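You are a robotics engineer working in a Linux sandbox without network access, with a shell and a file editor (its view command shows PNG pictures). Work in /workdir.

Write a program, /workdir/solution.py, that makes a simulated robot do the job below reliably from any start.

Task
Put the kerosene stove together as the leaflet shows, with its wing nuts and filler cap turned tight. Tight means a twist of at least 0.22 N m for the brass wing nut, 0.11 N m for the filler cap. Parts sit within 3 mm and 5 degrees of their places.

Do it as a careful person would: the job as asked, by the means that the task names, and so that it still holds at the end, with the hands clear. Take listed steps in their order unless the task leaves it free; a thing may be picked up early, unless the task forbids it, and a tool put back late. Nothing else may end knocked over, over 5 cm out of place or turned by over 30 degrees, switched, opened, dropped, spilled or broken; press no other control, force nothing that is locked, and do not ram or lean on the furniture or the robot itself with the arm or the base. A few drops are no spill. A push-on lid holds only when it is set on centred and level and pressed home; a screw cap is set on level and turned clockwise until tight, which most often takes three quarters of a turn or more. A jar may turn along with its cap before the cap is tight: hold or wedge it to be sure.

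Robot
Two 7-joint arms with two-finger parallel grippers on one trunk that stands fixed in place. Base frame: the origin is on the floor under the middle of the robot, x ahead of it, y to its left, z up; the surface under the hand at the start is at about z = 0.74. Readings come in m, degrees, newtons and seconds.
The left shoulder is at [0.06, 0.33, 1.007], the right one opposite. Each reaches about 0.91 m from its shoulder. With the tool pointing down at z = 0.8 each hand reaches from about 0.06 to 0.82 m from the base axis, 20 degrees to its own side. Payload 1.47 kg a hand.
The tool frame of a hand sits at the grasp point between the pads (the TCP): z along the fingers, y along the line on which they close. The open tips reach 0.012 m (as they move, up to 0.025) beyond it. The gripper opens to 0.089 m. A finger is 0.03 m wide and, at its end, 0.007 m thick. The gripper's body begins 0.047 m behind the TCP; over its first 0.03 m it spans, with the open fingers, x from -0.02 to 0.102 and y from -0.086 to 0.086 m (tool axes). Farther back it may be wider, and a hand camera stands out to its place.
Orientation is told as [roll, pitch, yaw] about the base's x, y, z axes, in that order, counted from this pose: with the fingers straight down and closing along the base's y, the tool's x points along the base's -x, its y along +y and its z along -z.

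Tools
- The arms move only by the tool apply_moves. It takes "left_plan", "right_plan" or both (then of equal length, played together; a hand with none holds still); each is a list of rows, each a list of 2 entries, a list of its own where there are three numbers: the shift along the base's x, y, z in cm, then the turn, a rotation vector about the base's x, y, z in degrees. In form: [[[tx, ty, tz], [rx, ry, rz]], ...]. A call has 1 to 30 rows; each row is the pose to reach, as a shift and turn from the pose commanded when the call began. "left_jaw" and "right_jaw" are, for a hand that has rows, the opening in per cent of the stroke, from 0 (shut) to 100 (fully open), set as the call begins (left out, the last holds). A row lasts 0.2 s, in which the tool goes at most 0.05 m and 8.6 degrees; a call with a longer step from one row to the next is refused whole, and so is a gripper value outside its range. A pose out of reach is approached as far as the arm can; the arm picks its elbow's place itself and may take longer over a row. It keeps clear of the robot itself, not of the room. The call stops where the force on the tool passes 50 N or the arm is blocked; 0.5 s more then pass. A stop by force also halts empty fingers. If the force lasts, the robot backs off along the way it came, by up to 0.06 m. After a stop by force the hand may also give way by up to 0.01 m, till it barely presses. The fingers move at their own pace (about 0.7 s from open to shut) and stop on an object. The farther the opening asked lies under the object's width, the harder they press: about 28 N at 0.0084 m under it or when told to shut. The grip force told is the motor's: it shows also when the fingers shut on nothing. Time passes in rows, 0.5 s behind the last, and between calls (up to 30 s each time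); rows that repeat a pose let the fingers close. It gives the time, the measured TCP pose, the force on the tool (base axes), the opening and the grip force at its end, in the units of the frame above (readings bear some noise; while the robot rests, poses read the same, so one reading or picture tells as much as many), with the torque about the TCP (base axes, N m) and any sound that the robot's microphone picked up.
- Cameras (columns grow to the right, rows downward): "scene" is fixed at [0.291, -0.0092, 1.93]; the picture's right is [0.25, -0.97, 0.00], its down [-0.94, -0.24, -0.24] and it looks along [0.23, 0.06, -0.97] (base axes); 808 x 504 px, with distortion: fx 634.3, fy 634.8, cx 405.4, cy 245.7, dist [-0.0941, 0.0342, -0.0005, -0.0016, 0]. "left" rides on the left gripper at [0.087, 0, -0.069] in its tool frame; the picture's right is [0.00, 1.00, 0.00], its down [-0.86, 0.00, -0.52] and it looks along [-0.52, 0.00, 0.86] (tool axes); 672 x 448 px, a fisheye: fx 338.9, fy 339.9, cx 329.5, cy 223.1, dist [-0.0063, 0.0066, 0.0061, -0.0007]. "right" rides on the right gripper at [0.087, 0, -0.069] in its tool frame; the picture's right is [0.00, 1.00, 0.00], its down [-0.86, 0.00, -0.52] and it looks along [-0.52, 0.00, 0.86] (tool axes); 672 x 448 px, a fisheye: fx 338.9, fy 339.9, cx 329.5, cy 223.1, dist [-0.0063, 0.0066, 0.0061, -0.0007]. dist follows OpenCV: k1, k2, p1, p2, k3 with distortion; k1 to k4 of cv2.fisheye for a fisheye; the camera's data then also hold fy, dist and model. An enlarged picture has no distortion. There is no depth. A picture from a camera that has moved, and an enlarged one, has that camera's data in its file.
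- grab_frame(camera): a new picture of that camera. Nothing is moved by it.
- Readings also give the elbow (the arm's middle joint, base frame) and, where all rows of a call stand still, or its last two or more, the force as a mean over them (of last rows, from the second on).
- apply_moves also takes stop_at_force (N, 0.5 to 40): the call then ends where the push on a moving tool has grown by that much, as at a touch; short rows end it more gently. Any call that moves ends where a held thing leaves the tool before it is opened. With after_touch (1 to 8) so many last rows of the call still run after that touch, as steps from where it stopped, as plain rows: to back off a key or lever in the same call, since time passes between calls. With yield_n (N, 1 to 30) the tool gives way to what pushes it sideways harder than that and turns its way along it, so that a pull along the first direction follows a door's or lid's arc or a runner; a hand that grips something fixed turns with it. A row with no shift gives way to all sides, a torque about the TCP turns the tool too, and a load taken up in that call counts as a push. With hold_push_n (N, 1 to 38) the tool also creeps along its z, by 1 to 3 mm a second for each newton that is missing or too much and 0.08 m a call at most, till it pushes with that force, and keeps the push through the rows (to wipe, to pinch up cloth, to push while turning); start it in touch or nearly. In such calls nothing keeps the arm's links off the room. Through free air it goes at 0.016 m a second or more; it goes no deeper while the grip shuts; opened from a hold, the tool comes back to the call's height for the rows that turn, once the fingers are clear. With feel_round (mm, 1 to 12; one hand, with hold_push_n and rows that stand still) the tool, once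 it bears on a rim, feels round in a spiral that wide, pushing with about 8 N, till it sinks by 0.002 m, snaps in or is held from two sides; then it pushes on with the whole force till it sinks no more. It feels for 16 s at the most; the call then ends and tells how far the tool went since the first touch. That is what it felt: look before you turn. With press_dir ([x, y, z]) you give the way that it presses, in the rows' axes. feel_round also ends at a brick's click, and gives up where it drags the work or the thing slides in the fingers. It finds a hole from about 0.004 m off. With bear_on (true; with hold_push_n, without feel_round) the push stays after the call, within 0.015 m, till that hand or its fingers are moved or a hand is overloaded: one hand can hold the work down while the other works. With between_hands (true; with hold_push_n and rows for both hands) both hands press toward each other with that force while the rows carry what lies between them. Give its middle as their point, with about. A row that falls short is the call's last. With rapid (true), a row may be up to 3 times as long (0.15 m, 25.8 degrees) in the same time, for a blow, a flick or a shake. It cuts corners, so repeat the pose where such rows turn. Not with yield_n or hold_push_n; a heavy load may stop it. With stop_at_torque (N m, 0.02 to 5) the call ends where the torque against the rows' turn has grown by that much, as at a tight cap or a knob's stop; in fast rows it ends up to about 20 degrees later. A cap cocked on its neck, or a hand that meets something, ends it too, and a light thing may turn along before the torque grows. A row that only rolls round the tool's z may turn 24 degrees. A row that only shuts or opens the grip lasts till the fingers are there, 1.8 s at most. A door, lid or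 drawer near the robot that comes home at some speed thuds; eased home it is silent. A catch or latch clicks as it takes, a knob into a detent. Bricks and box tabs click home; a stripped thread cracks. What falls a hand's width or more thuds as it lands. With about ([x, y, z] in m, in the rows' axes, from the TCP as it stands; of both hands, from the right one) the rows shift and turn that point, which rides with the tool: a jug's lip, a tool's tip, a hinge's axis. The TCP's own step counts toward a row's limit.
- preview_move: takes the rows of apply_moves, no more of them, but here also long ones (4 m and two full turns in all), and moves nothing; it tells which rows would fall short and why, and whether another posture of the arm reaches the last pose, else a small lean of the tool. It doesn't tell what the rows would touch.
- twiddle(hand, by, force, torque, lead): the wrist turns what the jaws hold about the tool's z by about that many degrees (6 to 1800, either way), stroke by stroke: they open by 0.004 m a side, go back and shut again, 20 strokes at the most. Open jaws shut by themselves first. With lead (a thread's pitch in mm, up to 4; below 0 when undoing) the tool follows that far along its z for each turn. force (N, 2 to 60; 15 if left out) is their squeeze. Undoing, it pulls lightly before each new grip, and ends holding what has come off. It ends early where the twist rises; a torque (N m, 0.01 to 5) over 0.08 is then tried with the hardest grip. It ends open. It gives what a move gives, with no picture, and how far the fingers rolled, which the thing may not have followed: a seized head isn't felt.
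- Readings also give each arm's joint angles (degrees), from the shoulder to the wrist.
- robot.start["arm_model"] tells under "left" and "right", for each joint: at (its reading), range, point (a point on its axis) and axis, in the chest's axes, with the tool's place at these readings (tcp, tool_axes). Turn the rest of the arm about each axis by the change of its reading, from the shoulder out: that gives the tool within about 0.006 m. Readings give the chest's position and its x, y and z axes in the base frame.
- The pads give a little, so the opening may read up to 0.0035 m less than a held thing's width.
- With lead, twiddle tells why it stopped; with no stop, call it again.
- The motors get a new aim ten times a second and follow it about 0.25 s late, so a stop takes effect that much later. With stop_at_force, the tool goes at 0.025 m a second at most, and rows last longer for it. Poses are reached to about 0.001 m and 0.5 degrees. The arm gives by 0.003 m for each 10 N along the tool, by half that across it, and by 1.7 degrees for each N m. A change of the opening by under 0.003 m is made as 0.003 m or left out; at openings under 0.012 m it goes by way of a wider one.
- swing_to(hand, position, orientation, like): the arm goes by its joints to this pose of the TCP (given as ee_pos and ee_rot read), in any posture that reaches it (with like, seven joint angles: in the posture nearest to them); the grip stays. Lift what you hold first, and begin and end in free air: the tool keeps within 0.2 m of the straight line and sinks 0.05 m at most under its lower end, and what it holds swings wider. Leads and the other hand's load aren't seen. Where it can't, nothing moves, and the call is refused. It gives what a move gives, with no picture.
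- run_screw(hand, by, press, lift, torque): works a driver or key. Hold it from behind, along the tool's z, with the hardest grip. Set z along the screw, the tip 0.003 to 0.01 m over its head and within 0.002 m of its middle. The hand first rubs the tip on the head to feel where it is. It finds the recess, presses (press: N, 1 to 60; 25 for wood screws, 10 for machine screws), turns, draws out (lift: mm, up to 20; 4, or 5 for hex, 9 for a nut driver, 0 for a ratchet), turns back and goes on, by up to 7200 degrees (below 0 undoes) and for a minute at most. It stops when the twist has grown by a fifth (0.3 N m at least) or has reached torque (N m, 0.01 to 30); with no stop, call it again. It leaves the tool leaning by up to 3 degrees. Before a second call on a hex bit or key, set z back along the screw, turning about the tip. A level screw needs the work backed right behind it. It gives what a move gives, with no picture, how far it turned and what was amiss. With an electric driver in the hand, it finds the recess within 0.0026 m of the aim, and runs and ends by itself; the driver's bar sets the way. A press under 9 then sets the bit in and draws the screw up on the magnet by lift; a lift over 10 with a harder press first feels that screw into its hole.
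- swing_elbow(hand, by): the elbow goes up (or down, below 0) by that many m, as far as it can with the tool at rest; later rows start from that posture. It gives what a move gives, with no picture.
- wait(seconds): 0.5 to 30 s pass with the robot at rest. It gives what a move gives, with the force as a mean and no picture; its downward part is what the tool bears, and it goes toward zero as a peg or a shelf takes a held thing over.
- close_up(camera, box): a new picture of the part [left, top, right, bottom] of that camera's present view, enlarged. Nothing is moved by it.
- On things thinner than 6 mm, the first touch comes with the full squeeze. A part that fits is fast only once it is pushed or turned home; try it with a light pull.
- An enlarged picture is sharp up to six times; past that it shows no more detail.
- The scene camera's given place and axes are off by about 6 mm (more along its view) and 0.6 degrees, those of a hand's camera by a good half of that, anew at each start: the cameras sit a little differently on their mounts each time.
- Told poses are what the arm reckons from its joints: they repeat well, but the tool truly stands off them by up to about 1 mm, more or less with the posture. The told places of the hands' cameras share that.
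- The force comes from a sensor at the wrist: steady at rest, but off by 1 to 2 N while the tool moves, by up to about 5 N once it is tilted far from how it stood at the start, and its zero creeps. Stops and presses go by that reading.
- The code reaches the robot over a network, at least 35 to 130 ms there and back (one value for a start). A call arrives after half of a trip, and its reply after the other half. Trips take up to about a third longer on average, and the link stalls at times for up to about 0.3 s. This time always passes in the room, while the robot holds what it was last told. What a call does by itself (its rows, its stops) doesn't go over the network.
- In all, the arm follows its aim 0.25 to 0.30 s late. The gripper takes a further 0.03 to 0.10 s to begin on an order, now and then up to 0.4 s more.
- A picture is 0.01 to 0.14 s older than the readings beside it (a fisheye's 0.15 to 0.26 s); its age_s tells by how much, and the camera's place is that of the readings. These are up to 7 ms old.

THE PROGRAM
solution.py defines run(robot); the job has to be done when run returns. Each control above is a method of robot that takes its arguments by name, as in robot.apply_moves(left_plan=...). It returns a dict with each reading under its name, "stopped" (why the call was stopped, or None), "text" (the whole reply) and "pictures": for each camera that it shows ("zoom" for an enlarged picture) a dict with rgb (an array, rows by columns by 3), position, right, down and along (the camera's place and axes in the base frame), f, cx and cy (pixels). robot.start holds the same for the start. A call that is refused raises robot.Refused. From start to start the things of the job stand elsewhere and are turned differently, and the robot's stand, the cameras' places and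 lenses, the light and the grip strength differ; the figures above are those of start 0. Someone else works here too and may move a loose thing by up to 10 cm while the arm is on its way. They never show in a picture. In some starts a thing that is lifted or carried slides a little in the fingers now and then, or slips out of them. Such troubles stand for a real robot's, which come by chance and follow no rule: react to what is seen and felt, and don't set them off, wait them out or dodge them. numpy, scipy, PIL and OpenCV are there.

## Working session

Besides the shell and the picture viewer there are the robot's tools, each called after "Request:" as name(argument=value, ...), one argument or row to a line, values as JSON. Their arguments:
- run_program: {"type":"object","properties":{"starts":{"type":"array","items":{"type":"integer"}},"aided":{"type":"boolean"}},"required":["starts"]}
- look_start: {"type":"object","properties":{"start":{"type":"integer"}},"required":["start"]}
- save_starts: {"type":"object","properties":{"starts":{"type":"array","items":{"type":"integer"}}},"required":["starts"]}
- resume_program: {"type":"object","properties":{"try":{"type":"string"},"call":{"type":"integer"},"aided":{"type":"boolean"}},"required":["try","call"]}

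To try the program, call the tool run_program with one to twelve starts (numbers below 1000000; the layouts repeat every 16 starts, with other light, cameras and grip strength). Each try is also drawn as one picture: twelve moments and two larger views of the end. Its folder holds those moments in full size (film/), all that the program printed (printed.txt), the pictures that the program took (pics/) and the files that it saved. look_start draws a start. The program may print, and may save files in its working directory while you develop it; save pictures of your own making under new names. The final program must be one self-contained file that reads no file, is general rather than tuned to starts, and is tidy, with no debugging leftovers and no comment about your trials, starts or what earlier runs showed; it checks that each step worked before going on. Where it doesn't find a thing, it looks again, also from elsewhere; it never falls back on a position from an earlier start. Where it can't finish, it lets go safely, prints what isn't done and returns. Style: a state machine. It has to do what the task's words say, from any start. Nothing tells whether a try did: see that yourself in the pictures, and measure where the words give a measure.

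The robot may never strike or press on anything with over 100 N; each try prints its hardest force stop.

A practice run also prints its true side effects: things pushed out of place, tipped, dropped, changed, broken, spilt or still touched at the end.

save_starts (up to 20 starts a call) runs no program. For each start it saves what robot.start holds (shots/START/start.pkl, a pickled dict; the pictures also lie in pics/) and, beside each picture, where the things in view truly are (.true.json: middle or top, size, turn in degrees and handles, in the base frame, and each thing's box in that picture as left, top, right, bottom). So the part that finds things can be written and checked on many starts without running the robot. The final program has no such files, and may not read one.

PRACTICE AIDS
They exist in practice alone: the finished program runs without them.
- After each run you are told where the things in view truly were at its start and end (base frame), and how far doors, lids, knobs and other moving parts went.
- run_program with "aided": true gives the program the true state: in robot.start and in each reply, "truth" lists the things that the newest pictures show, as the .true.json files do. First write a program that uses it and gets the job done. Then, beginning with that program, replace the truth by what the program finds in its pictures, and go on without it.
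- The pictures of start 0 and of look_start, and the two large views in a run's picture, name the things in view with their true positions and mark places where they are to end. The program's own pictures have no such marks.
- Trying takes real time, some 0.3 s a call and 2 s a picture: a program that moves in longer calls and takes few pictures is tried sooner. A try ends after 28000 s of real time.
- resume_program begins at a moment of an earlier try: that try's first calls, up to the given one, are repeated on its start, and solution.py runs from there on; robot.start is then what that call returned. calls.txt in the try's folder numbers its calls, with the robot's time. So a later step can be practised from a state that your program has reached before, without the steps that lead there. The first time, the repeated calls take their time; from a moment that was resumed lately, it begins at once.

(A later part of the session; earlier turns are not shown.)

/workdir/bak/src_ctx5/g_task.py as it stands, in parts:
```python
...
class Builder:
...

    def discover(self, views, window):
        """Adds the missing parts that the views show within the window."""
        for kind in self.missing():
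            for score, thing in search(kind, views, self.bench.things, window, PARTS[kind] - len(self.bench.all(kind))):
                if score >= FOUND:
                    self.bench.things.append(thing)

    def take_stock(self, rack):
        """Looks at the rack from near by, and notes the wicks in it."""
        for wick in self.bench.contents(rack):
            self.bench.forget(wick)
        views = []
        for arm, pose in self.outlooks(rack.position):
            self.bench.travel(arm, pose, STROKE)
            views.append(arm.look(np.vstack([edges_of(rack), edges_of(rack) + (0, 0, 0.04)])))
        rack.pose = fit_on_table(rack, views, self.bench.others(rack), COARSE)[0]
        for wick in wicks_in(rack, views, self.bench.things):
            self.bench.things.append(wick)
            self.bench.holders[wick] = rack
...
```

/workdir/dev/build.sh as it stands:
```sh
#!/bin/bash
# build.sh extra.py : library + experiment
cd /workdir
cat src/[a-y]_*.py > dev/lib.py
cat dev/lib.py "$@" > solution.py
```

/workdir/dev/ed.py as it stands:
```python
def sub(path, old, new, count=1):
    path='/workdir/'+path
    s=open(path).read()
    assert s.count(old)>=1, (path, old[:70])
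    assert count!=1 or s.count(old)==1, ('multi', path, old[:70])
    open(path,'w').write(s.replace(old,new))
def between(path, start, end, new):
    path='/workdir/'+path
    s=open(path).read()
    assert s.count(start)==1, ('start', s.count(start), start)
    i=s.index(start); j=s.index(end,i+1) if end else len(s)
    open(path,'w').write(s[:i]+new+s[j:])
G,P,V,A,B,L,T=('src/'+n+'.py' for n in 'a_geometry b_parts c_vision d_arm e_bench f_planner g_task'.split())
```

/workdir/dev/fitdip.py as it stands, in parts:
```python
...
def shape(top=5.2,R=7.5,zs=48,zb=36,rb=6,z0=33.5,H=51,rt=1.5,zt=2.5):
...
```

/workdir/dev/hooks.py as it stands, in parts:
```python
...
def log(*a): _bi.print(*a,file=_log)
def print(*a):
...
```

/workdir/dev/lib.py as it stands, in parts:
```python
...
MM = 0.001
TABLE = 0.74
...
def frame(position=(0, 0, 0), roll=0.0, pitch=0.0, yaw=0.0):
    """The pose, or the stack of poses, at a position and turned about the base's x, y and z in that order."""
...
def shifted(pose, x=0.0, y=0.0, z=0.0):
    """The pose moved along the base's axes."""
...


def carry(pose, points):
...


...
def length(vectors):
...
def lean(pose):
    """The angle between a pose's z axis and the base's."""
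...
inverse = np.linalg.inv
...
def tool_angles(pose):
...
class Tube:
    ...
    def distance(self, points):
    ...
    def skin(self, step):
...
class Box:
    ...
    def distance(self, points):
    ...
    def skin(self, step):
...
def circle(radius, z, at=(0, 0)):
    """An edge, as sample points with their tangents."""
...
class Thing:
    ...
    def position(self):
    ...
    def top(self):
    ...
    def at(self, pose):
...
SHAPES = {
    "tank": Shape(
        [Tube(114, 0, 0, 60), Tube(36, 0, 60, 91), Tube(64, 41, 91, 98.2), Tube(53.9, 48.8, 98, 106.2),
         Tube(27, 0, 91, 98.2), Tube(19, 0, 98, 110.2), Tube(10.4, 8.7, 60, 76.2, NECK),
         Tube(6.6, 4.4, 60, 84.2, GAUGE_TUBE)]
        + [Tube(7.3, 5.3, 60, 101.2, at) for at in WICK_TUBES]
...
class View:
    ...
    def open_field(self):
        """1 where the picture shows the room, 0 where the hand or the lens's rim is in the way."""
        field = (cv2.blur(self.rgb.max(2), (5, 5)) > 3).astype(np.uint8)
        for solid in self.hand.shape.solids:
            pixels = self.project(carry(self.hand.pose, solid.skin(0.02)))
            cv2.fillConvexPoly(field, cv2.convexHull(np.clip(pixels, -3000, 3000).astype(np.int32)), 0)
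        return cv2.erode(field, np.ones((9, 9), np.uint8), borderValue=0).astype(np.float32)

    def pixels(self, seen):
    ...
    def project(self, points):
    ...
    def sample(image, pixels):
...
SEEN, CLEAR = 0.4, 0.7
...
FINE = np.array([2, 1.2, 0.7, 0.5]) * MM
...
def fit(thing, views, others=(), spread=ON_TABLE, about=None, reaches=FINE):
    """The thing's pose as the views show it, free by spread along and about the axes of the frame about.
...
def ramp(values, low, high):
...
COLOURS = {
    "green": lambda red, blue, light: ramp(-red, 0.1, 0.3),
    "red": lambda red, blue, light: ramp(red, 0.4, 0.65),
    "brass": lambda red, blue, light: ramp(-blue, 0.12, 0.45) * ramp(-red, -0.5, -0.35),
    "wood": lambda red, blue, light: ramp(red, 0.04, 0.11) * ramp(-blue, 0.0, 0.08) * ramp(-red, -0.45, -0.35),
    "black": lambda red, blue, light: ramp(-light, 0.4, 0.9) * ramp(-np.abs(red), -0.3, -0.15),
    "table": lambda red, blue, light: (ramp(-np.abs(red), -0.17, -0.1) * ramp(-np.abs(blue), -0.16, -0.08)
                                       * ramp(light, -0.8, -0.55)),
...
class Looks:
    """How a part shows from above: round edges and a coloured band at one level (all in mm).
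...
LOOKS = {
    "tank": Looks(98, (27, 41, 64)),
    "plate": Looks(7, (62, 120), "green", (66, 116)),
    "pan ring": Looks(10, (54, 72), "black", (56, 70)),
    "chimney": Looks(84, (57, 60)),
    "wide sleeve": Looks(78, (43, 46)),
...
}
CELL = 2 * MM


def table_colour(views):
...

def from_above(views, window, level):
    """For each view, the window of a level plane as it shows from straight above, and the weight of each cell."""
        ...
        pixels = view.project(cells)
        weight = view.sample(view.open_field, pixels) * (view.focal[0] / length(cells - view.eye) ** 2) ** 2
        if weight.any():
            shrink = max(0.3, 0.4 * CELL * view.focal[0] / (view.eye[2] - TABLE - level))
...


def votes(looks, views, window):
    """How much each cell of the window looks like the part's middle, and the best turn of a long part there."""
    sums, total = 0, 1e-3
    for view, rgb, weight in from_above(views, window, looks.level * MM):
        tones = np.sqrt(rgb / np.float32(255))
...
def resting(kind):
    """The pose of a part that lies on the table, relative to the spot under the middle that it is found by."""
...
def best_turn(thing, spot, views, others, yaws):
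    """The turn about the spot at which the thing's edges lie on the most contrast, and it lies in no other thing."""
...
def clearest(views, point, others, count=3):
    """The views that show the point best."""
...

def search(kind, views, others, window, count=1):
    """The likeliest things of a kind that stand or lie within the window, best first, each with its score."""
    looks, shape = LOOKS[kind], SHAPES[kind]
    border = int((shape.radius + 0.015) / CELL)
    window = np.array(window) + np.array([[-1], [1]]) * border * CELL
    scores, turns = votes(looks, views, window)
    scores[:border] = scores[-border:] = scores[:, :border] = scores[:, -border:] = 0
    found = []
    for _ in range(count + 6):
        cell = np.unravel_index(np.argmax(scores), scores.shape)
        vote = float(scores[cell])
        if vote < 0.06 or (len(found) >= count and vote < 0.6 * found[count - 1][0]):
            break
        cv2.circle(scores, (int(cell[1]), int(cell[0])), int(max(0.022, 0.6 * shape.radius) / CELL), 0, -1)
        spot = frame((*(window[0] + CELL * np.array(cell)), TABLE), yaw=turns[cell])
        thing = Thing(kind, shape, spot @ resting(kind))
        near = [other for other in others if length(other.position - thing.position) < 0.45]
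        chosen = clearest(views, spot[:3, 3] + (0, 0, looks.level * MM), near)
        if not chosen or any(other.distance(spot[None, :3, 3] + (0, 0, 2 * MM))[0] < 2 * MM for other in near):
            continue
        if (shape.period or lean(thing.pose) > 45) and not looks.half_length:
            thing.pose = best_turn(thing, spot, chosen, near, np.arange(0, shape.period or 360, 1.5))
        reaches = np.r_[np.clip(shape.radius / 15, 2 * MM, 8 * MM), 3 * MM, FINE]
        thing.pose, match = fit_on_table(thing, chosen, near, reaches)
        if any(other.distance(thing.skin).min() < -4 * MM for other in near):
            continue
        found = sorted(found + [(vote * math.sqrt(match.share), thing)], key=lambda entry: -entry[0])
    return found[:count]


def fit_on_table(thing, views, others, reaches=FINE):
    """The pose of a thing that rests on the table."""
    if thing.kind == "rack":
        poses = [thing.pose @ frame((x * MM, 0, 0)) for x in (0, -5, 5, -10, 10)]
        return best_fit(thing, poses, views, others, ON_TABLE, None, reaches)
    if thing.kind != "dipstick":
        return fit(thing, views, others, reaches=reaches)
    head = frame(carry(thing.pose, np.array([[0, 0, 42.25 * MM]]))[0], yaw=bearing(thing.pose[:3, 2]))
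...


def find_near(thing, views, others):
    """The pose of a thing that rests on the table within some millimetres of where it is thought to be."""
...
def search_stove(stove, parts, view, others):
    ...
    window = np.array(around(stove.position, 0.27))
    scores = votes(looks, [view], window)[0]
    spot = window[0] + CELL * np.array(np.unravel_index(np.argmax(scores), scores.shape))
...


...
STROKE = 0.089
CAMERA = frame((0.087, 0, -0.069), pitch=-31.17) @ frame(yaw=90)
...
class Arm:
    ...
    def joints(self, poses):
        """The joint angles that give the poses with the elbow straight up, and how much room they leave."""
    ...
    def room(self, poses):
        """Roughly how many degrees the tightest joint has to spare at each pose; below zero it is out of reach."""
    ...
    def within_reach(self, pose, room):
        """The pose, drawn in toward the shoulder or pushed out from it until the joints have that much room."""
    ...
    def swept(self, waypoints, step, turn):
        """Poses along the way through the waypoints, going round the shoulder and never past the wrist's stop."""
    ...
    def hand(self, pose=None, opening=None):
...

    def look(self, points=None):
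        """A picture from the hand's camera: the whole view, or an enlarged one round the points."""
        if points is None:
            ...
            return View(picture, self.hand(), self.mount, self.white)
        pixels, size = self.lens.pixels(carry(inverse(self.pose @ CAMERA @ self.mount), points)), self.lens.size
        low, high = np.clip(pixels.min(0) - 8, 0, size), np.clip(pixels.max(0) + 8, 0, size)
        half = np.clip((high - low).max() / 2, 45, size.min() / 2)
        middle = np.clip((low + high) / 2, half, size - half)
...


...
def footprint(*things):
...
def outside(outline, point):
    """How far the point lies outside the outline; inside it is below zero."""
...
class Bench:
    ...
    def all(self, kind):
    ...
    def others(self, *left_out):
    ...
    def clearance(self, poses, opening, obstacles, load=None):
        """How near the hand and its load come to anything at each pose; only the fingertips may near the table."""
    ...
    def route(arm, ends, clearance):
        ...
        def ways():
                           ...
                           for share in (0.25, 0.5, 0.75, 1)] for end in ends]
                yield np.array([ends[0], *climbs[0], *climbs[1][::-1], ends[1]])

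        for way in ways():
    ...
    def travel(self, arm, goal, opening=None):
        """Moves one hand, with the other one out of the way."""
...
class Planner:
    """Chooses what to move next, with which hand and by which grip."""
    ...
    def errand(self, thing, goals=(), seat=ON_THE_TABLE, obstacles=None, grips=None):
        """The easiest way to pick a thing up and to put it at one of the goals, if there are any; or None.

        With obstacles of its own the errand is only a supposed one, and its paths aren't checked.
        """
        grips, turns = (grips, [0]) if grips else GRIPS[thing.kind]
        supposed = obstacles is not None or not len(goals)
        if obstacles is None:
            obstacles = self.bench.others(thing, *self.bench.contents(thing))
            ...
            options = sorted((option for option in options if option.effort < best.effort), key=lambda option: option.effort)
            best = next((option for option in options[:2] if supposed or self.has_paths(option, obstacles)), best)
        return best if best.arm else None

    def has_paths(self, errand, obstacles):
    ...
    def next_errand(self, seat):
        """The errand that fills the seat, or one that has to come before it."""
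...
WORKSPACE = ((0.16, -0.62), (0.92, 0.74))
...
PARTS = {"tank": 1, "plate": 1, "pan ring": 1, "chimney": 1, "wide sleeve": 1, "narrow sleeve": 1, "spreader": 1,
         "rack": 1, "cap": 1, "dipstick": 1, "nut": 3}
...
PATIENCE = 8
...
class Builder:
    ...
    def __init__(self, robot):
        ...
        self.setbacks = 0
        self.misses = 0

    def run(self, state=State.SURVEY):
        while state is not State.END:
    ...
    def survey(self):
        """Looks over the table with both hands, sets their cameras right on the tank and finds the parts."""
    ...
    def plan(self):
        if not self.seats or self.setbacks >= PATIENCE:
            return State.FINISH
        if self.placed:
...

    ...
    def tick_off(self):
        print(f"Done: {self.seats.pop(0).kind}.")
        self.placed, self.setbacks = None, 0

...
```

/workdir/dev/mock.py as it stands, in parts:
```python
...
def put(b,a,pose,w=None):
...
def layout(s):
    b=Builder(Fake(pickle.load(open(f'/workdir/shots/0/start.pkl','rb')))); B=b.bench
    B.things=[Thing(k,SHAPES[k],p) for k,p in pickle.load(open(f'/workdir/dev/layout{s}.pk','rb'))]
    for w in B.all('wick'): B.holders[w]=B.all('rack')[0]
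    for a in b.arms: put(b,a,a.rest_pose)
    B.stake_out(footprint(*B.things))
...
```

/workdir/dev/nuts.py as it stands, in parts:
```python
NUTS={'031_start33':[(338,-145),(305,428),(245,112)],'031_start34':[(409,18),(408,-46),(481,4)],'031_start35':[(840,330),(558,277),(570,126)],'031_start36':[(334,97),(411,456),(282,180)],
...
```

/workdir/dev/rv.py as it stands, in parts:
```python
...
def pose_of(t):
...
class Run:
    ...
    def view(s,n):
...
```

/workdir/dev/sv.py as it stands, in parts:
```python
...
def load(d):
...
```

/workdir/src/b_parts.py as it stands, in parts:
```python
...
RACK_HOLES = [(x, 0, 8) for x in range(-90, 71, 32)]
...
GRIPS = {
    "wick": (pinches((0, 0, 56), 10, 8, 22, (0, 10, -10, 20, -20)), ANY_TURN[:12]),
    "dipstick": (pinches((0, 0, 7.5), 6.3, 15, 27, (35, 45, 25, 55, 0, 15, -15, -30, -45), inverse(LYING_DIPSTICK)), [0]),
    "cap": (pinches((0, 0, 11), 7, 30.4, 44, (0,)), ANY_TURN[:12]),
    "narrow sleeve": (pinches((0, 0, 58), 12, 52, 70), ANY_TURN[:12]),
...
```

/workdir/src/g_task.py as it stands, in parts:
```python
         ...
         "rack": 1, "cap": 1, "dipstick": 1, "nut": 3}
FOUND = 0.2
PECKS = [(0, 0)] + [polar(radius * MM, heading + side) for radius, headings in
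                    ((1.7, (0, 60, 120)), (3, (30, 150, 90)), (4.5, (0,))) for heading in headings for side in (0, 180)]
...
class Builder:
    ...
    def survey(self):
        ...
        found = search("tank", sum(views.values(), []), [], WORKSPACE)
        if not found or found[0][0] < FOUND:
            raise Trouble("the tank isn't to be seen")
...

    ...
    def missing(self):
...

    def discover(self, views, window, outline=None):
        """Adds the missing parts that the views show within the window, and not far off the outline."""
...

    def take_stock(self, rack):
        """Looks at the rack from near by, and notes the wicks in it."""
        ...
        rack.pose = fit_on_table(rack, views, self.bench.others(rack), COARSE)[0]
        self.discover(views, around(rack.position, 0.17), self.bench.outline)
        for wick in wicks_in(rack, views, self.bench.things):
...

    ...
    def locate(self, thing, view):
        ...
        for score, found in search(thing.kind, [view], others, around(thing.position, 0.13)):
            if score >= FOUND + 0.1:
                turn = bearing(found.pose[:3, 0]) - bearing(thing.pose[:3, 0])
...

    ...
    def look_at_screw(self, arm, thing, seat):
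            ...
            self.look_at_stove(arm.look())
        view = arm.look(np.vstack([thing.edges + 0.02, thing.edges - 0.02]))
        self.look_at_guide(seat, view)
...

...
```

View /workdir/dev/o.png

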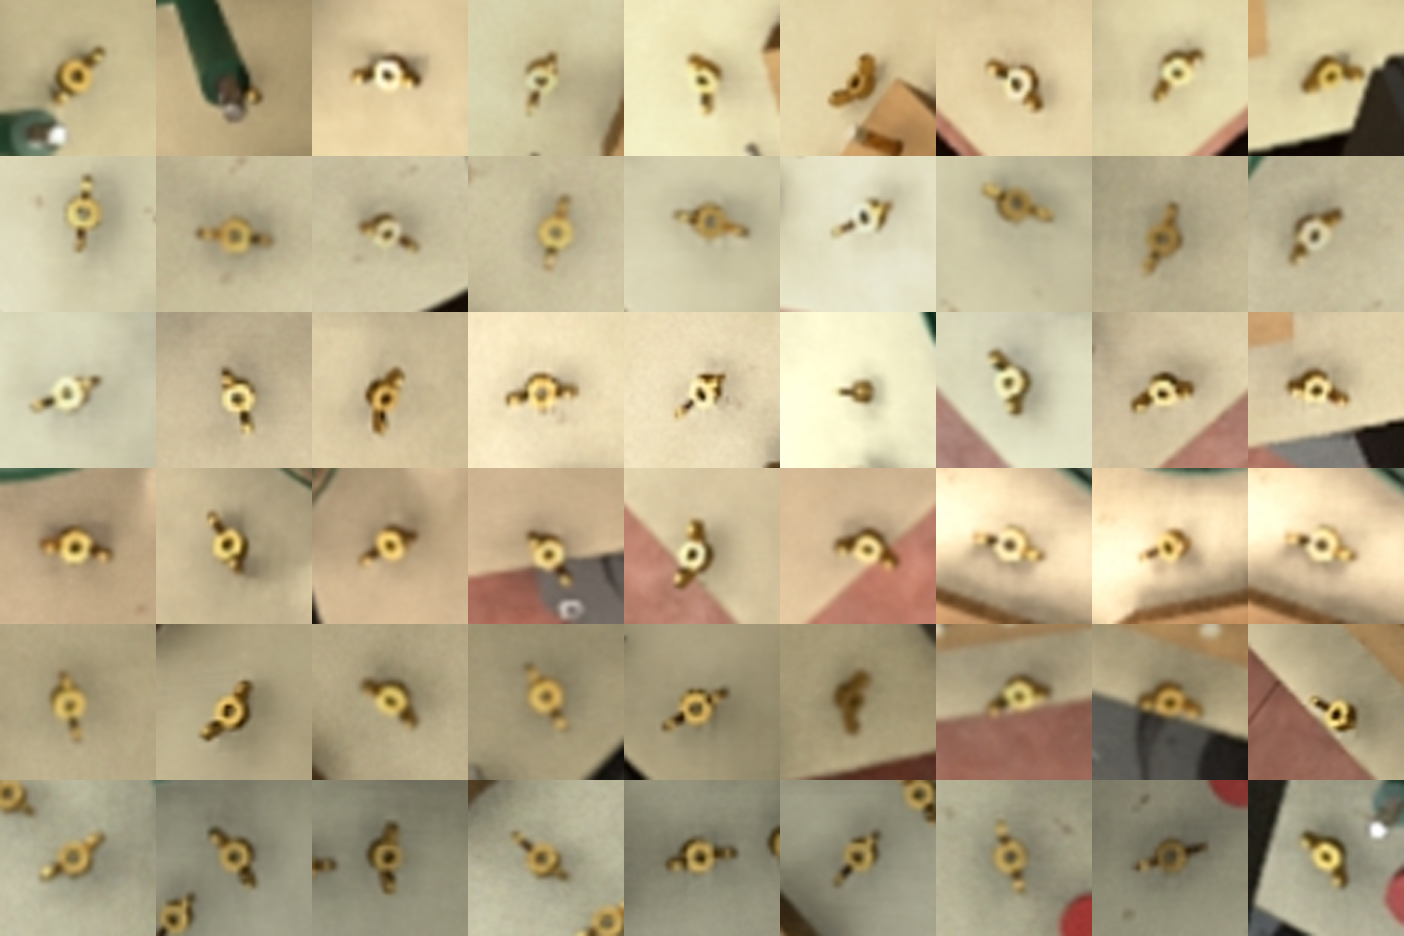

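```bash
cd /workdir && PYTHONPATH=dev python - <<'E'
from ed import *
sub(V,'''        field = (cv2.blur(self.rgb.max(2), (5, 5)) > 3).astype(np.uint8)
        for solid in self.hand.shape.solids:
            pixels = self.project(carry(self.hand.pose, solid.skin(0.02)))
            cv2.fillConvexPoly(field, cv2.convexHull(np.clip(pixels, -3000, 3000).astype(np.int32)), 0)
        return cv2.erode(field, np.ones((9, 9), np.uint8), borderValue=0).astype(np.float32)
''','''        field = (cv2.blur(self.rgb.max(2), (5, 5)) > 3) * self.beside([self.hand])
        return cv2.erode(field, np.ones((9, 9), np.uint8), borderValue=0)

    def beside(self, things):
        """0 where the picture shows one of the things, 1 elsewhere."""
        field = np.ones(self.rgb.shape[:2], np.float32)
        for thing in things:
            for solid in thing.shape.solids:
                pixels = self.project(carry(thing.pose, solid.skin(0.02)))
                cv2.fillConvexPoly(field, cv2.convexHull(np.clip(pixels, -3000, 3000).astype(np.int32)), 0)
        return field
''')
sub(V,'def from_above(views, window, level):','def from_above(views, others, window, level):')
sub(V,'''        weight = view.sample(view.open_field, pixels) * (view.focal[0] / length(cells - view.eye) ** 2) ** 2
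''','''        sharpness = view.focal[0] / length(cells - view.eye) ** 2
        weight = view.sample(view.open_field * view.beside(others), pixels) * sharpness ** 2
''')
sub(V,'def votes(looks, views, window):','def votes(looks, views, others, window):')
sub(V,'from_above(views, window, looks.level * MM)','from_above(views, others, window, looks.level * MM)')
sub(V,'''    scores, turns = votes(looks, views, window)
''','''    scores, turns = votes(looks, views, [other for other in others if other.top[2] > TABLE + looks.level * MM], window)
''')
sub(V,'votes(looks, [view], window)[0]','votes(looks, [view], [], window)[0]')
sub(V,'''        if (shape.period or lean(thing.pose) > 45) and not looks.half_length:
''','''        if (shape.period or lean(thing.pose) > 45) and kind != "rack":
''')
between(V,'''    "table": lambda''','}\n','')
E
dev/build.sh dev/hooks.py
cat > dev/t.py <<'E'
from rv import *
from nuts import NUTS
import lib
for n in NUTS:
    r=Run(n); things=[('tank',r.tank)]
    for l in r.log:
        m=re.match(r"\s*search discover (.*?) \[\([\d.]+, '\[(.*?)\]",l)
        if m and m[1]!='nut' and m[1] not in dict(things): things.append((m[1],pose_of(m[2])))
        if l.startswith('== seek'): break
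    pickle.dump(things,open(f'dev/things_{n}.pk','wb')); print(n,len(things))
E
python dev/t.py | tr '\n' ' '
cat > dev/t1.py <<'E'
from rv import *
from nuts import NUTS
import lib
V={'a':Looks(9,(),'brass',(0,8)),'b':Looks(12,(),'brass',(0,5),half_length=11),'c':Looks(12,(),'b2',(0,5),half_length=11),'d':Looks(10,(7,),'b2',(0,5),half_length=11)}
COLOURS['b2']=lambda red,blue,light: ramp(-blue,0.08,0.3)*ramp(-red,-0.5,-0.35)*ramp(red,-0.15,-0.05)
for n in list(NUTS)[int(sys.argv[1])::2]:
    r=Run(n); vs=r.survey(); others=[Thing(k,SHAPES[k],p) for k,p in pickle.load(open(f'dev/things_{n}.pk','rb'))]; o=n[9:]
    for k,lk in V.items():
        s=votes(lk,vs,others,np.array(WORKSPACE))[0]; t=[]
        for p in NUTS[n]:
            c=((np.array(p)/1000-WORKSPACE[0])/CELL).astype(int); t.append(s[c[0]-3:c[0]+4,c[1]-3:c[1]+4].max()); cv2.circle(s,(int(c[1]),int(c[0])),11,0,-1)
        s[:16]=s[-16:]=s[:,:16]=s[:,-16:]=0
        c=np.array(np.unravel_index(np.argmax(s),s.shape))*2+np.array(WORKSPACE[0])*1000
        o+=f" | {k} {' '.join('%2.0f'%(100*x) for x in t)} f{100*s.max():.0f}@{c[0]:.0f},{c[1]:.0f}"
    print(o,flush=True)
E
python dev/t1.py 0 > dev/m1.txt & python dev/t1.py 1 > dev/m2.txt; wait; echo; cat dev/m1.txt dev/m2.txt
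```

```text
031_start33 10 031_start34 1 031_start35 10 031_start36 10 031_start38 10 031_start39 10 031_start40 10 031_start43 10 031_start44 10 031_start45 10 031_start46 1 031_start47 1 030_start5 10 
33 | a 38 38 31 f28@782,-524 | b 39 32 36 f45@502,-452 | c 52 42 48 f57@324,-470 | d 48 31 43 f28@432,-422
35 | a 70 57 59 f33@662,-108 | b 63 48 51 f31@658,-110 | c 75 65 68 f54@658,-110 | d 54 50 54 f35@644,-368
38 | a 62 50 48 f26@686,-414 | b 47 45 40 f38@686,-412 | c 64 64 56 f48@686,-412 | d 48 53 39 f27@566,-388
40 | a 50 44 45 f28@856,-348 | b 46 41 45 f39@608,-456 | c 64 60 62 f47@610,-458 | d 54 50 41 f28@856,-348
44 | a 54 33 18 f18@864,-452 | b 48 35 14 f21@652,178 | c 68 48 25 f41@652,176 | d 54 48 26 f28@510,-262
46 | a 55 58 49 f46@690,-264 | b 53 50 41 f56@690,-262 | c 71 64 53 f56@690,-262 | d 48 43 36 f33@652,-250
5 | a 52 54 35 f24@840,12 | b 45 43 37 f33@528,-438 | c 64 63 53 f55@362,-418 | d 52 45 47 f25@372,704
34 | a 32 27 27 f49@656,-436 | b 26 25 26 f56@678,-406 | c 41 36 36 f55@676,-404 | d 27 20 24 f30@688,-418
36 | a 38 37 35 f31@550,-428 | b 34 31 39 f50@542,-424 | c 50 49 57 f60@544,-426 | d 43 38 47 f33@378,-438
39 | a 51 50 46 f24@550,706 | b 44 43 39 f32@552,706 | c 60 58 55 f40@542,706 | d 41 41 36 f26@786,-496
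43 | a 63 55 53 f22@784,-352 | b 53 48 49 f28@772,-352 | c 67 63 65 f39@772,-352 | d 50 50 50 f25@664,-110
45 | a 62 58 54 f28@642,-510 | b 51 47 44 f47@636,-508 | c 68 65 63 f58@636,-508 | d 50 44 51 f26@644,-506
47 | a 53 48 42 f46@430,-240 | b 46 37 45 f54@424,-238 | c 61 54 61 f54@426,-240 | d 45 38 38 f36@428,-242
```

```bash
cd /workdir && cat > dev/t1.py <<'E'
from rv import *
from nuts import NUTS
import time
for n in list(NUTS)[int(sys.argv[1])::2]:
    r=Run(n); vs=r.survey(); others=[Thing('tank',SHAPES['tank'],r.tank)]; o=n[9:]; t0=time.time()
    for k in list(PARTS)[1:-1]:
        f=search(k,vs,others,WORKSPACE); o+=f' {f[0][0]*100:.0f}'; others.append(f[0][1])
    pickle.dump([(t.kind,t.pose) for t in others],open(f'dev/things_{n}.pk','wb'))
    out=footprint(*others)
    for s,t in search('nut',vs,others,WORKSPACE,6):
        m=fit(t,clearest(vs,t.middle,others),others)[1]
        true=min(length(np.array(p)-t.position[:2]*1000) for p in NUTS[n])<9
        o+=f" | {'T' if true else 'F'}{s*100:.0f}/{m.share*100:.0f}"+('' if true and outside(out,t.position)<0 else f'@{outside(out,t.position)*100:.0f}')
    print(o,round(time.time()-t0),flush=True)
E
python dev/t1.py 0 > dev/m1.txt & python dev/t1.py 1 > dev/m2.txt; wait; echo; cat dev/m1.txt dev/m2.txt
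```

```text
33 70 64 69 67 73 87 62 80 58 | T33/73 | T31/74@1 | T23/53 | F16/34@-1 | F16/39@-1 | F15/37@20 21
35 72 59 65 55 61 83 76 75 86 | T56/64 | T50/76 | T46/61 | F17/30@-11 | F16/43@-0 | F14/45@-7 16
38 72 61 64 65 66 81 75 78 63 | T55/80 | T45/81 | T39/64 | F14/30@-0 | F13/38@12 | F10/35@-10 15
40 73 62 63 61 71 88 61 79 77 | T40/66 | T36/58@0 | T35/66 | F18/41@18 | F14/31@18 | F14/30@-1 17
44 65 64 68 62 71 83 78 69 86 | T43/67 | T25/58@2 | T13/52 | F11/40@-5 | F10/30@22 | F10/30@-3 16
46 63 44 56 50 43 72 68 71 84 | T45/58 | T41/69 | T36/53 | F13/28@26 | F12/40@14 | F11/33@0 19
5 70 63 63 61 67 85 72 80 76 | T42/68 | T40/54@1 | T29/67 | F15/26@32 | F12/19@25 | F12/31@21 16
34 66 41 39 48 51 60 60 46 46 | T25/60 | F18/30@21 | T18/45 | T17/43 | F16/40@14 | F14/25@1 18
36 74 68 70 67 71 90 68 78 81 | T34/81 | T29/62 | T27/62@0 | F15/33@24 | F14/23@29 | F13/28@-1 16
39 65 46 46 55 51 84 72 61 62 | T42/69 | T36/50 | T35/58 | F21/36@28 | F14/22@26 | F14/27@21 15
43 67 61 67 65 69 82 76 85 82 | T52/67@3 | T48/76 | T44/71 | F14/38@-0 | F11/37@-0 | F11/35@-13 16
45 72 60 66 67 61 86 76 82 78 | T52/71 | T50/76 | T45/69 | F16/32@31 | F16/33@-0 | F15/36@19 16
47 62 44 49 62 54 62 55 49 61 | T42/62 | T39/61 | T30/52@1 | F14/31@21 | F13/36@18 | F11/31@22 17
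```

```bash
cd /workdir && for k in nut cap dipstick spreader "narrow sleeve" "wide sleeve" chimney plate "pan ring"; do echo -n "$k: "; cat runs/03[0-2]_*/log.txt | grep -E "find_near fetch $k" | grep -oE "M\([0-9.]+" | cut -c3- | sort | tr '\n' ' ' | cut -c1-200; echo; done
```

```text
nut: 0.83 0.84 0.86 0.86 0.87 0.88 0.90 0.91 0.91 0.92 0.92 0.93 0.93 0.94 0.94 0.94 0.97 

cap: 0.80 0.85 0.86 0.88 0.91 0.92 0.93 0.94 0.94 0.94 0.94 0.94 0.95 0.96 0.98 

dipstick: 0.90 0.95 0.95 0.96 0.97 0.98 

spreader: 0.96 0.96 0.98 0.99 

narrow sleeve: 0.88 0.92 0.95 0.98 

wide sleeve: 0.87 0.89 0.90 0.93 0.93 

chimney: 0.86 0.91 0.92 0.93 

plate: 0.43 0.46 0.80 0.80 0.82 0.85 0.85 0.86 0.87 0.87 0.87 0.87 0.87 0.88 0.88 0.89 0.89 0.89 0.89 

pan ring: 0.71 0.74 0.74 
```

```bash
cd /workdir && PYTHONPATH=dev python - <<'E'
from ed import *
between(V,'def search(kind, views','def fit_on_table','''def search(kind, views, others, window, count=1):
    """The things of a kind that seem to rest within the window, best first, each with its score.

    The search ends early once it is sure of as many as count.
    """
    looks, shape = LOOKS[kind], SHAPES[kind]
    border = int((shape.radius + 0.015) / CELL)
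    window = np.array(window) + np.array([[-1], [1]]) * border * CELL
    scores, turns = votes(looks, views, [other for other in others if other.top[2] > TABLE + looks.level * MM], window)
    scores[:border] = scores[-border:] = scores[:, :border] = scores[:, -border:] = 0
    found = []
    for _ in range(count + 6):
        cell = np.unravel_index(np.argmax(scores), scores.shape)
        vote = float(scores[cell])
        if vote < FAINT or sum(score >= max(vote, SURE) for score, _ in found) >= count:
            break
        cv2.circle(scores, (int(cell[1]), int(cell[0])), int(max(0.022, 0.6 * shape.radius) / CELL), 0, -1)
        spot = frame((*(window[0] + CELL * np.array(cell)), TABLE), yaw=turns[cell])
        near = [other for other in others if length(other.position - spot[:3, 3]) < 0.45]
        chosen = clearest(views, spot[:3, 3] + (0, 0, looks.level * MM), near)
        if chosen and all(other.distance(spot[None, :3, 3] + (0, 0, 2 * MM))[0] > 2 * MM for other in near):
            thing, match = settle(Thing(kind, shape, spot @ resting(kind)), chosen, near)
            if all(other.distance(thing.skin).min() > -4 * MM for other in near):
                found.append((vote * math.sqrt(match.share), thing))
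    return sorted((entry for entry in found if entry[0] >= FAINT), key=lambda entry: -entry[0])


def settle(thing, views, others):
    """A thing on the table whose place is roughly known, turned and shifted to where the views show it."""
    if (thing.shape.period or lean(thing.pose) > 45) and thing.kind != "rack":
        spot = frame((thing.pose @ inverse(resting(thing.kind)))[:3, 3])
        thing = thing.at(best_turn(thing, spot, views, others, np.arange(0, thing.shape.period or 360, 1.5)))
    pose, match = fit_on_table(thing, views, others, np.r_[np.clip(thing.shape.radius / 15, 2 * MM, 8 * MM), 3 * MM, FINE])
    return thing.at(pose), match


''')
sub(V,'CELL = 2 * MM\n','CELL = 2 * MM\nFAINT, SURE = 0.1, 0.28\n')
sub(T,'FOUND = 0.2\n','')
sub(T,'''        if not found or found[0][0] < FOUND:''','''        if not found:''')
sub(T,'if score >= FOUND + 0.1:','if score >= SURE:')
between(T,'    def discover(self','    def take_stock','''    def discover(self, views, window):
        """Adds the missing parts that the views show within the window; in doubt a close look decides."""
        for kind in self.missing():
            for score, thing in search(kind, views, self.bench.things, window, PARTS[kind] - len(self.bench.all(kind))):
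                astray = outside(self.bench.outline, thing.position) > (0.15 if self.surveyed else 0.3)
                if kind in self.missing() and not astray and (score >= SURE or self.confirm(thing)):
                    self.bench.things.append(thing)

    def confirm(self, thing):
        """Whether a close look shows the thing where it seems to be."""
        for arm, pose in self.outlooks(thing.middle, (0.22, 0.3, 0.38))[:1]:
            self.bench.travel(arm, pose, STROKE)
            settled, match = settle(thing, [arm.look(thing.edges, 0.01)], self.bench.things)
            thing.pose, match = find_near(settled, [arm.look(settled.edges, 0.01)], self.bench.things)
            return match.share >= CLEAR - 0.1
        return False

''')
sub(T,', self.bench.outline)',')',0)
sub(T,'view = arm.look(np.vstack([thing.edges + 0.02, thing.edges - 0.02]))','view = arm.look(thing.edges, 0.02)')
sub(A,'''    def look(self, points=None):
        """A picture from the hand's camera: the whole view, or an enlarged one round the points."""''','''    def look(self, points=None, margin=0.0):
        """A picture from the hand's camera: the whole view, or an enlarged one of the points and a margin round them."""''')
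sub(A,'''        pixels, size = self.lens.pixels(carry(inverse(self.pose @ CAMERA @ self.mount), points)), self.lens.size
        low, high = np.clip(pixels.min(0) - 8, 0, size), np.clip(pixels.max(0) + 8, 0, size)
''','''        seen = carry(inverse(self.pose @ CAMERA @ self.mount), points)
        pixels, size, border = self.lens.pixels(seen), self.lens.size, 8 + margin * self.lens.focal / length(seen).min()
        low, high = np.clip(pixels.min(0) - border, 0, size), np.clip(pixels.max(0) + border, 0, size)
''')
sub(T,'''            settled, match = settle(thing, [arm.look(thing.edges, 0.01)], self.bench.things)
            thing.pose, match = find_near(settled, [arm.look(settled.edges, 0.01)], self.bench.things)
''','''            views = [arm.look(thing.edges, 0.015)]
            thing.pose, match = find_near(settle(thing, views, self.bench.things)[0], views, self.bench.things)
''')
E
grep -n "outline" src/g_task.py; dev/build.sh dev/hooks.py
cat >> dev/mock.py <<'E'
E
python - <<'E'
import re
s=open('/workdir/dev/mock.py').read()
s=s.replace("""pickle.load(open(f'/workdir/dev/layout{s}.pk','rb'))]
""","""pickle.load(open(f'/workdir/dev/layout{s}.pk','rb'))]
    if not B.all('wick'): B.things+=[Thing('wick',SHAPES['wick'],B.all('rack')[0].pose@frame(np.array(h)*MM)) for h in RACK_HOLES]
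""")
open('/workdir/dev/mock.py','w').write(s)
import sys; sys.path.insert(0,'/workdir/dev')
from rv import *
from nuts import NUTS
for n in NUTS:
    k=int(n[9:])
    if k<16: continue
    th=pickle.load(open(f'/workdir/dev/things_{n}.pk','rb'))+[('nut',frame((x/1000,y/1000,TABLE),yaw=x*7)) for x,y in NUTS[n]]
    w=[l for l in open(f'/workdir/runs/{n}/log.txt') if l.startswith('  wicks')]
    if w and len(eval(w[0][8:]))==6: th+=[('wick',frame((*(np.array(eval(p))/1000),TABLE+0.008))) for p in eval(w[0][8:])]
    pickle.dump(th,open(f'/workdir/dev/layout{k}.pk','wb'))
E
(python dev/mock.py 33 34 35 36 38 39 > dev/m1.txt) & (python dev/mock.py 40 43 44 45 46 47 > dev/m2.txt); wait; cat dev/m1.txt dev/m2.txt | sed -E 's/wick:[lr][0-9.]+(\/10°)? //g'; python dev/top.py 38 39 46 47
```

```text
120:                astray = outside(self.bench.outline, thing.position) > (0.15 if self.surveyed else 0.3)
33 [dips:l5.0/16° cpu6 by 613] dips:r11.0/30°>53° cap:l0.6(l75) narr:r0.5 spre:r0.8 wide:r2.8 chim:l1.5 [nut:l0.0 by 95] plat:l0.0 nut:l0.7(l220) nut:r1.2(l220) nut:l2.9(r220) pan :r0.0
34 [tank:l11.4/45° by 36] dips:l9.6/29°>54° cap:l2.4(l70) narr:r2.7/10° spre:r3.1/20° wide:r4.4/10° chim:l1.5 [nut:l1.5 by 165] plat:l0.0 nut:l1.9(l220) nut:l3.0/20°(l220) nut:l0.9(l220) pan :r2.4
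35 [cap:r1.5 by 365] [nut:l0.3 by 160] [nut:r2.8/10° by 445] [tank:l0.0 by 120] dips:l9.3/29°>53° cap:r2.4(l70) narr:r3.3/20° spre:r4.0/20° wide:r5.6/20° chim:l1.5 plat:l0.7 nut:l2.9(l220) nut:l6.6/20°(l220) nut:r1.8/10°(l220) pan :r6.8/20°
36 [rack:l3.7 cpu5 by 20] dips:l10.3/29°>53° cap:l0.9(r75) narr:r0.2 spre:r0.4 wide:r2.0 chim:l1.5 [nut:r1.6 by 200] plat:l0.0 nut:l1.1(l220) nut:r1.0(l220) nut:l1.4/10°(l220) pan :r0.0
38 FAIL no hand can bring the dipstick to its place cap:r0.3(r75) narr:r2.4/10° spre:r3.0/10° wide:l2.8 chim:l1.5 [nut:r2.2 by 115] [nut:l1.1 by 262] plat:l0.0 nut:l2.7(l220) nut:l1.0(l220) nut:r1.3(l220) pan :r2.3
39 [nut:r1.6 by 107] [nut:r2.6 by 124] [tank:r0.0 by 60] dips:l11.3/30°>53° cap:l0.0(r75) narr:r3.0/10° spre:r0.9 wide:r1.5 chim:l1.5 [nut:r1.0 by 303] [nut:r0.7 by 439] plat:l0.0 nut:l2.9(l220) nut:l2.0(l220) nut:r1.5(l220) pan :r0.0
40 [rack:l2.5 by 35] dips:l11.2/30°>53° cap:r0.1(r75) narr:r0.4 spre:r0.2 wide:r1.4 chim:l1.5 [nut:l0.7 by 177] plat:l0.0 nut:l1.5(l220) nut:r0.7(r220) nut:l1.1(l220) pan :r0.0
43 [cap:r0.3 by 91] [nut:r7.2/20° by 529] [nut:r3.2 cpu5 by 349] [tank:l0.0 by 112] [rack:l0.1 by 20] [dips:l5.1/14° cpu4 by 512] [dips:l5.4/25° by 0] [dips:l5.4/25° cpu3 by 0] [dips:l5.4/25° cpu4 by 0] [dips:l5.4/25° cpu4 by 0] [dips:l5.4/25° cpu3 by 0] [dips:l5.4/25° cpu3 by 0] [dips:l5.4/25° cpu3 by 0] [dips:l5.4/25° cpu3 by 0] [dips:l5.4/25° by 0] [dips:l5.4/25° by 0] [dips:l5.4/25° cpu3 by 0] [dips:l5.4/25° cpu4 by 0] [dips:l5.4/25° cpu4 by 0] [dips:l5.4/25° cpu4 by 0] [dips:l5.4/25° cpu4 by 0] [dips:l5.4/25° by 0] [dips:l5.4/25° by 0] [dips:l5.4/25° by 0] [dips:l5.4/25° by 0] [dips:l5.4/25° cpu3 by 0] [dips:l5.4/25° cpu3 by 0] [dips:l5.4/25° by 0] [dips:l5.4/25° by 0] [dips:l5.4/25° by 0] [dips:l5.4/25° by 0] [dips:l5.4/25° by 0] [dips:l5.4/25°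 cpu3 by 0] [dips:l5.4/25° cpu3 by 0]
44 dips:l10.0/28°>53° cap:r1.0(l75) narr:l2.4/10° spre:r4.0/20° wide:l1.4 chim:l1.5 [nut:r1.0 by 214] plat:l0.0 nut:l1.5(l220) nut:l2.7(l220) nut:l2.9(l220) pan :l0.0
45 dips:r11.4/29°>53° cap:l0.7(l75) narr:r0.5 spre:r1.1 wide:r1.8 chim:l1.5 [nut:l6.8/30° by 250] [nut:r1.1 by 372] [nut:r3.1/10° by 321] plat:l0.0 nut:l3.1/20°(l220) nut:l1.6(l220) nut:r2.0/10°(l220) [pan :r0.0 cpu4 by 198] pan :r0.5
46 [tank:l0.0 by 32] dips:l10.2/35°>48° cap:l0.8(l75) narr:r5.4/20° spre:r5.5/30° wide:l1.4 chim:l1.5 [nut:l2.1 by 455] plat:l0.0 nut:l2.9/10°(l220) nut:l1.7/10°(l220) nut:l5.1/10°(l220) pan :l0.0
47 dips:r9.8/30°>53° cap:r0.0(l70) narr:r1.3 spre:l0.9 wide:r2.5 chim:l1.5 plat:l0.0 nut:l2.8/10°(l220) nut:l2.0/10°(l220) nut:l3.0(l220) pan :l0.7
```

View /workdir/dev/o.png

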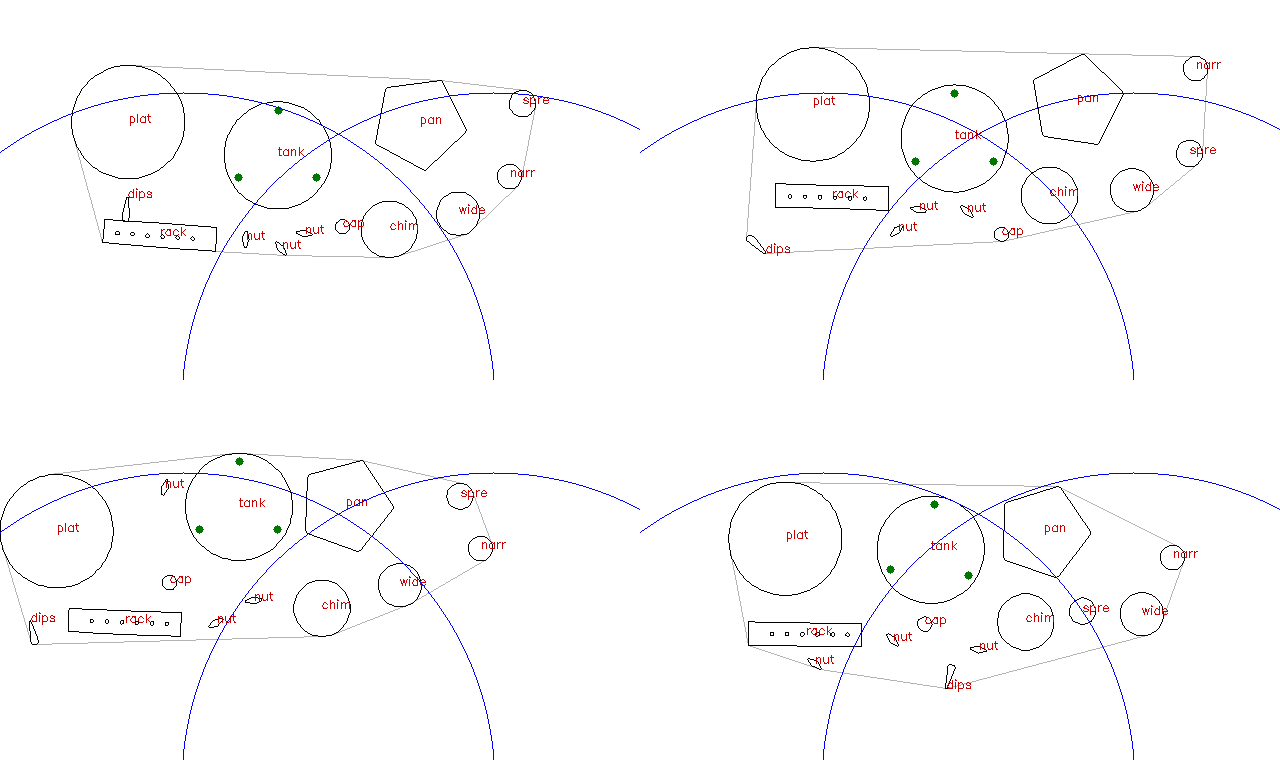

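```bash
cd /workdir && PYTHONPATH=dev python - <<'E'
from ed import *
sub(P,'''    "dipstick": (pinches((0, 0, 7.5), 6.3, 15, 27, (35, 45, 25, 55, 0, 15, -15, -30, -45), inverse(LYING_DIPSTICK)), [0]),''',
'''    "dipstick": (pinches((0, 0, 7.5), 6.3, 15, 27, (35, 45, 25, 55, 0, 15, -15, -30, -45), inverse(LYING_DIPSTICK))
                 + pinches((-11, 0, 7.5), 6.3, 15, 27, (0,), inverse(LYING_DIPSTICK), cost=2), [0]),''')
E
dev/build.sh dev/hooks.py
cat > dev/t.py <<'E'
from mock import *
from top import top,mont
b=layout(43); B=b.bench; P=b.planner
hp=Planner.has_paths
def g(self,e,o):
    r=hp(self,e,o)
    if not r: print('nopath',e.thing.kind,e.arm.side,round(e.effort,1),tool_angles(e.thing.pose@e.grip.pose),(e.thing.pose@e.grip.pose)[:3,3],tool_angles(e.goal@e.grip.pose),(e.goal@e.grip.pose)[:3,3]); pickle.dump((B,e),open('dev/dbg.pk','wb'))
    return r
Planner.has_paths=g
n=0
while n<2:
    e=P.next_errand(b.seats[0]); B.put(e.thing,e.goal); B.holders.pop(e.thing,None)
    if e.seat is not ON_THE_TABLE: B.holders[e.thing]=B.tank; b.seats.pop(0)
    n+=e.thing.kind=='dipstick'
B,e=pickle.load(open('dev/dbg.pk','rb')); a=e.arm; o=B.others(e.thing)
ends=np.array([shifted(e.thing.pose@e.grip.pose,z=e.grip.lift),shifted(e.goal@e.grip.pose,z=e.seat.hover*MM)])
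print(a.joints(ends),B.clearance(ends,e.grip.width,o),B.clearance(ends,e.grip.width,[x.hand(x.rest_pose,STROKE) for x in B.arms if x is not a]))
for h in (1.0,1.1,1.2):
    climbs=[[a.within_reach(shifted(end,z=s*(h-end[2,3])),s*15) for s in (.25,.5,.75,1)] for end in ends]
    p=a.swept(np.array([ends[0],*climbs[0],*climbs[1][::-1],ends[1]]),0.03,12); print(h,a.room(p).round(0),(1000*B.clearance(p,e.grip.width,o+[x.hand(x.rest_pose,STROKE) for x in B.arms if x is not a])).round(0))
E
python dev/t.py
```

```text
nopath dipstick left 13.8 [  0.092  24.466 -96.639] [0.509 0.369 0.77 ] [  0.  -58.5  76.1] [0.647 0.081 0.846]
nopath dipstick left 11.1 [ -0.  35. 120.] [0.738 0.004 0.77 ] [ -0.  -48.5  76.1] [0.647 0.081 0.848]
nopath dipstick left 13.2 [  0.  25. 120.] [0.739 0.002 0.77 ] [  0.  -58.5  76.1] [0.647 0.081 0.846]
(array([[ 22.447,  50.253,  -0.   ,  66.582,  21.395,  44.919, -50.373],
       [ 41.165,  63.667,  -0.   ,  45.087, -50.7  , 101.647, -59.249]]), array([16.09 ,  2.413])) [0.03  0.015] [0.03 0.03]
1.0 [15. 13. 13. 15. 15.  6. -2. -7. -9. -7. -1.  7. 15. 12.  9.  5.  2.] [30. 30. 30. 30. 30. 30. 30. 30. 30. 30. 30. 30. 30. 29. 15. 21. 15.]
1.1 [ 15.  13.  10.   8.  10.  13.  14.  15.   9.  -1.  -8. -12. -12.  -8.   0.  12.  15.  12.  10.   9.   7.   5.   4.   2.] [30. 30. 30. 30. 30. 30. 30. 30. 30. 30. 30. 30. 30. 30. 30. 30. 30. 30. 30. 30. 30. 26. 25. 15.]
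1.2 [ 15.  13.  11.  11.  10.   9.  11.  12.  12.  14.  15.  16.  10.  -2. -10. -15. -15. -11.  -2.  10.  15.  14.  13.  11.  10.   9.   8.   7.   5.   4.   4.   2.] [30. 30. 30. 30. 30. 30. 30. 30. 30. 30. 30. 30. 30. 30. 30. 30. 30. 30. 30. 30. 30. 30. 30. 30. 30. 30. 30. 30. 30. 27. 25. 15.]
```

```bash
cd /workdir && PYTHONPATH=dev python - <<'E'
from ed import *
sub(B,'''                yield np.array([ends[0], *climbs[0], *climbs[1][::-1], ends[1]])
''','''                across = arm.swept(np.array([climb[-1] for climb in climbs]), 0.15, 40)[:-1]
                yield np.array([ends[0], *climbs[0], *(arm.within_reach(pose, room) for pose in across),
                                *climbs[1][::-1], ends[1]])
''')
sub(L,'''        """The easiest way to pick a thing up and to put it at one of the goals, if there are any; or None.

        With obstacles of its own the errand is only a supposed one, and its paths aren't checked.
        """
        grips, turns = (grips, [0]) if grips else GRIPS[thing.kind]
        supposed = obstacles is not None or not len(goals)
''','''        """The easiest way to pick a thing up and to put it at one of the goals, if there are any; or None."""
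        grips, turns = (grips, [0]) if grips else GRIPS[thing.kind]
''')
sub(L,'if supposed or self.has_paths(option, obstacles)','if not len(goals) or self.has_paths(option, obstacles)')
sub(T,'''        if not self.seats or self.setbacks >= PATIENCE:
''','''        self.rounds += 1
        if not self.seats or self.setbacks >= PATIENCE or self.rounds > 5 * PATIENCE:
''')
sub(T,'''        self.misses = 0

    def run''','''        self.rounds = 0
        self.misses = 0

    def run''')
sub(T,'self.placed, self.setbacks = None, 0','self.placed, self.setbacks, self.rounds = None, 0, 0')
E
dev/build.sh dev/hooks.py
(python dev/mock.py 33 38 34 6 > dev/m1.txt) & (python dev/mock.py 40 43 36 1 > dev/m2.txt); wait; cat dev/m1.txt dev/m2.txt | sed -E 's/wick:[lr][0-9.]+(\/10°)? //g'
```

```text
33 [dips:l5.0/16° cpu7 by 613] dips:r11.0/30°>53° cap:l0.6(l75) narr:r0.5 spre:r0.8 wide:r2.8 chim:l1.5 [nut:l0.0 by 95] plat:l0.0 nut:l0.7(l220) nut:r1.2(l220) nut:l2.9(r220) pan :r0.0
38 [dips:l6.6 cpu4 by 548] dips:r9.4/30°>53° cap:r0.3(r75) narr:r2.4/10° spre:r3.0/10° wide:l2.8 chim:l1.5 [nut:r2.2 by 115] [nut:l1.1 by 262] plat:l0.0 nut:l2.7(l220) nut:l1.0(l220) nut:r1.3(l220) pan :r2.3
34 [tank:l11.4/45° by 36] dips:l9.6/29°>54° cap:l2.4(l70) narr:r2.7/10° spre:r3.1/20° wide:r4.4/10° chim:l1.5 [nut:l1.5 by 165] plat:l0.0 nut:l1.9(l220) nut:l3.0/20°(l220) nut:l0.9(l220) pan :r2.4
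6 dips:r11.1/25°>59° cap:r0.3(r75) narr:r2.5/10° spre:r3.1/20° wide:l2.8 chim:l1.5 [nut:r0.7 by 164] [nut:r2.9 by 217] plat:l0.0 nut:l2.7(l220) nut:l1.0(l220) nut:r1.1(l220) pan :r2.4
40 [rack:l2.5 by 35] dips:l11.2/30°>53° cap:r0.1(r75) narr:r0.4 spre:r0.2 wide:r1.4 chim:l1.5 [nut:l0.7 by 177] plat:l0.0 nut:l1.5(l220) nut:r0.7(r220) nut:l1.1(l220) pan :r0.0
43 [cap:r0.3 by 91] [nut:r7.2/20° by 529] [nut:r3.2 cpu4 by 349] [tank:l0.0 by 112] [rack:l0.1 by 20] dips:l13.8/24°>58° cap:l1.0(l70) narr:r3.9/20° spre:r4.5/30° wide:l4.7/10° chim:l1.5 plat:l0.0 nut:l3.0/10°(l220) nut:l4.8/20°(l220) nut:r2.0/10°(l220) pan :r7.5/20°
36 dips:l20.4>83° cap:l0.9(r75) narr:r0.2 spre:r0.4 wide:r2.0 chim:l1.5 [nut:r1.6 by 200] plat:l0.0 nut:l1.1(l220) nut:r1.0(l220) nut:l1.4/10°(l220) pan :r0.0
1 [dips:l5.6/31° cpu15 by 444] dips:r8.4/35°>49° cap:l0.6(l75) narr:r0.5 spre:r0.7 wide:r2.9 chim:l1.5 [nut:l0.5 by 98] plat:l0.0 nut:l0.7(r220) nut:r1.2(r220) nut:l2.9/10°(l220) pan :r0.0
```

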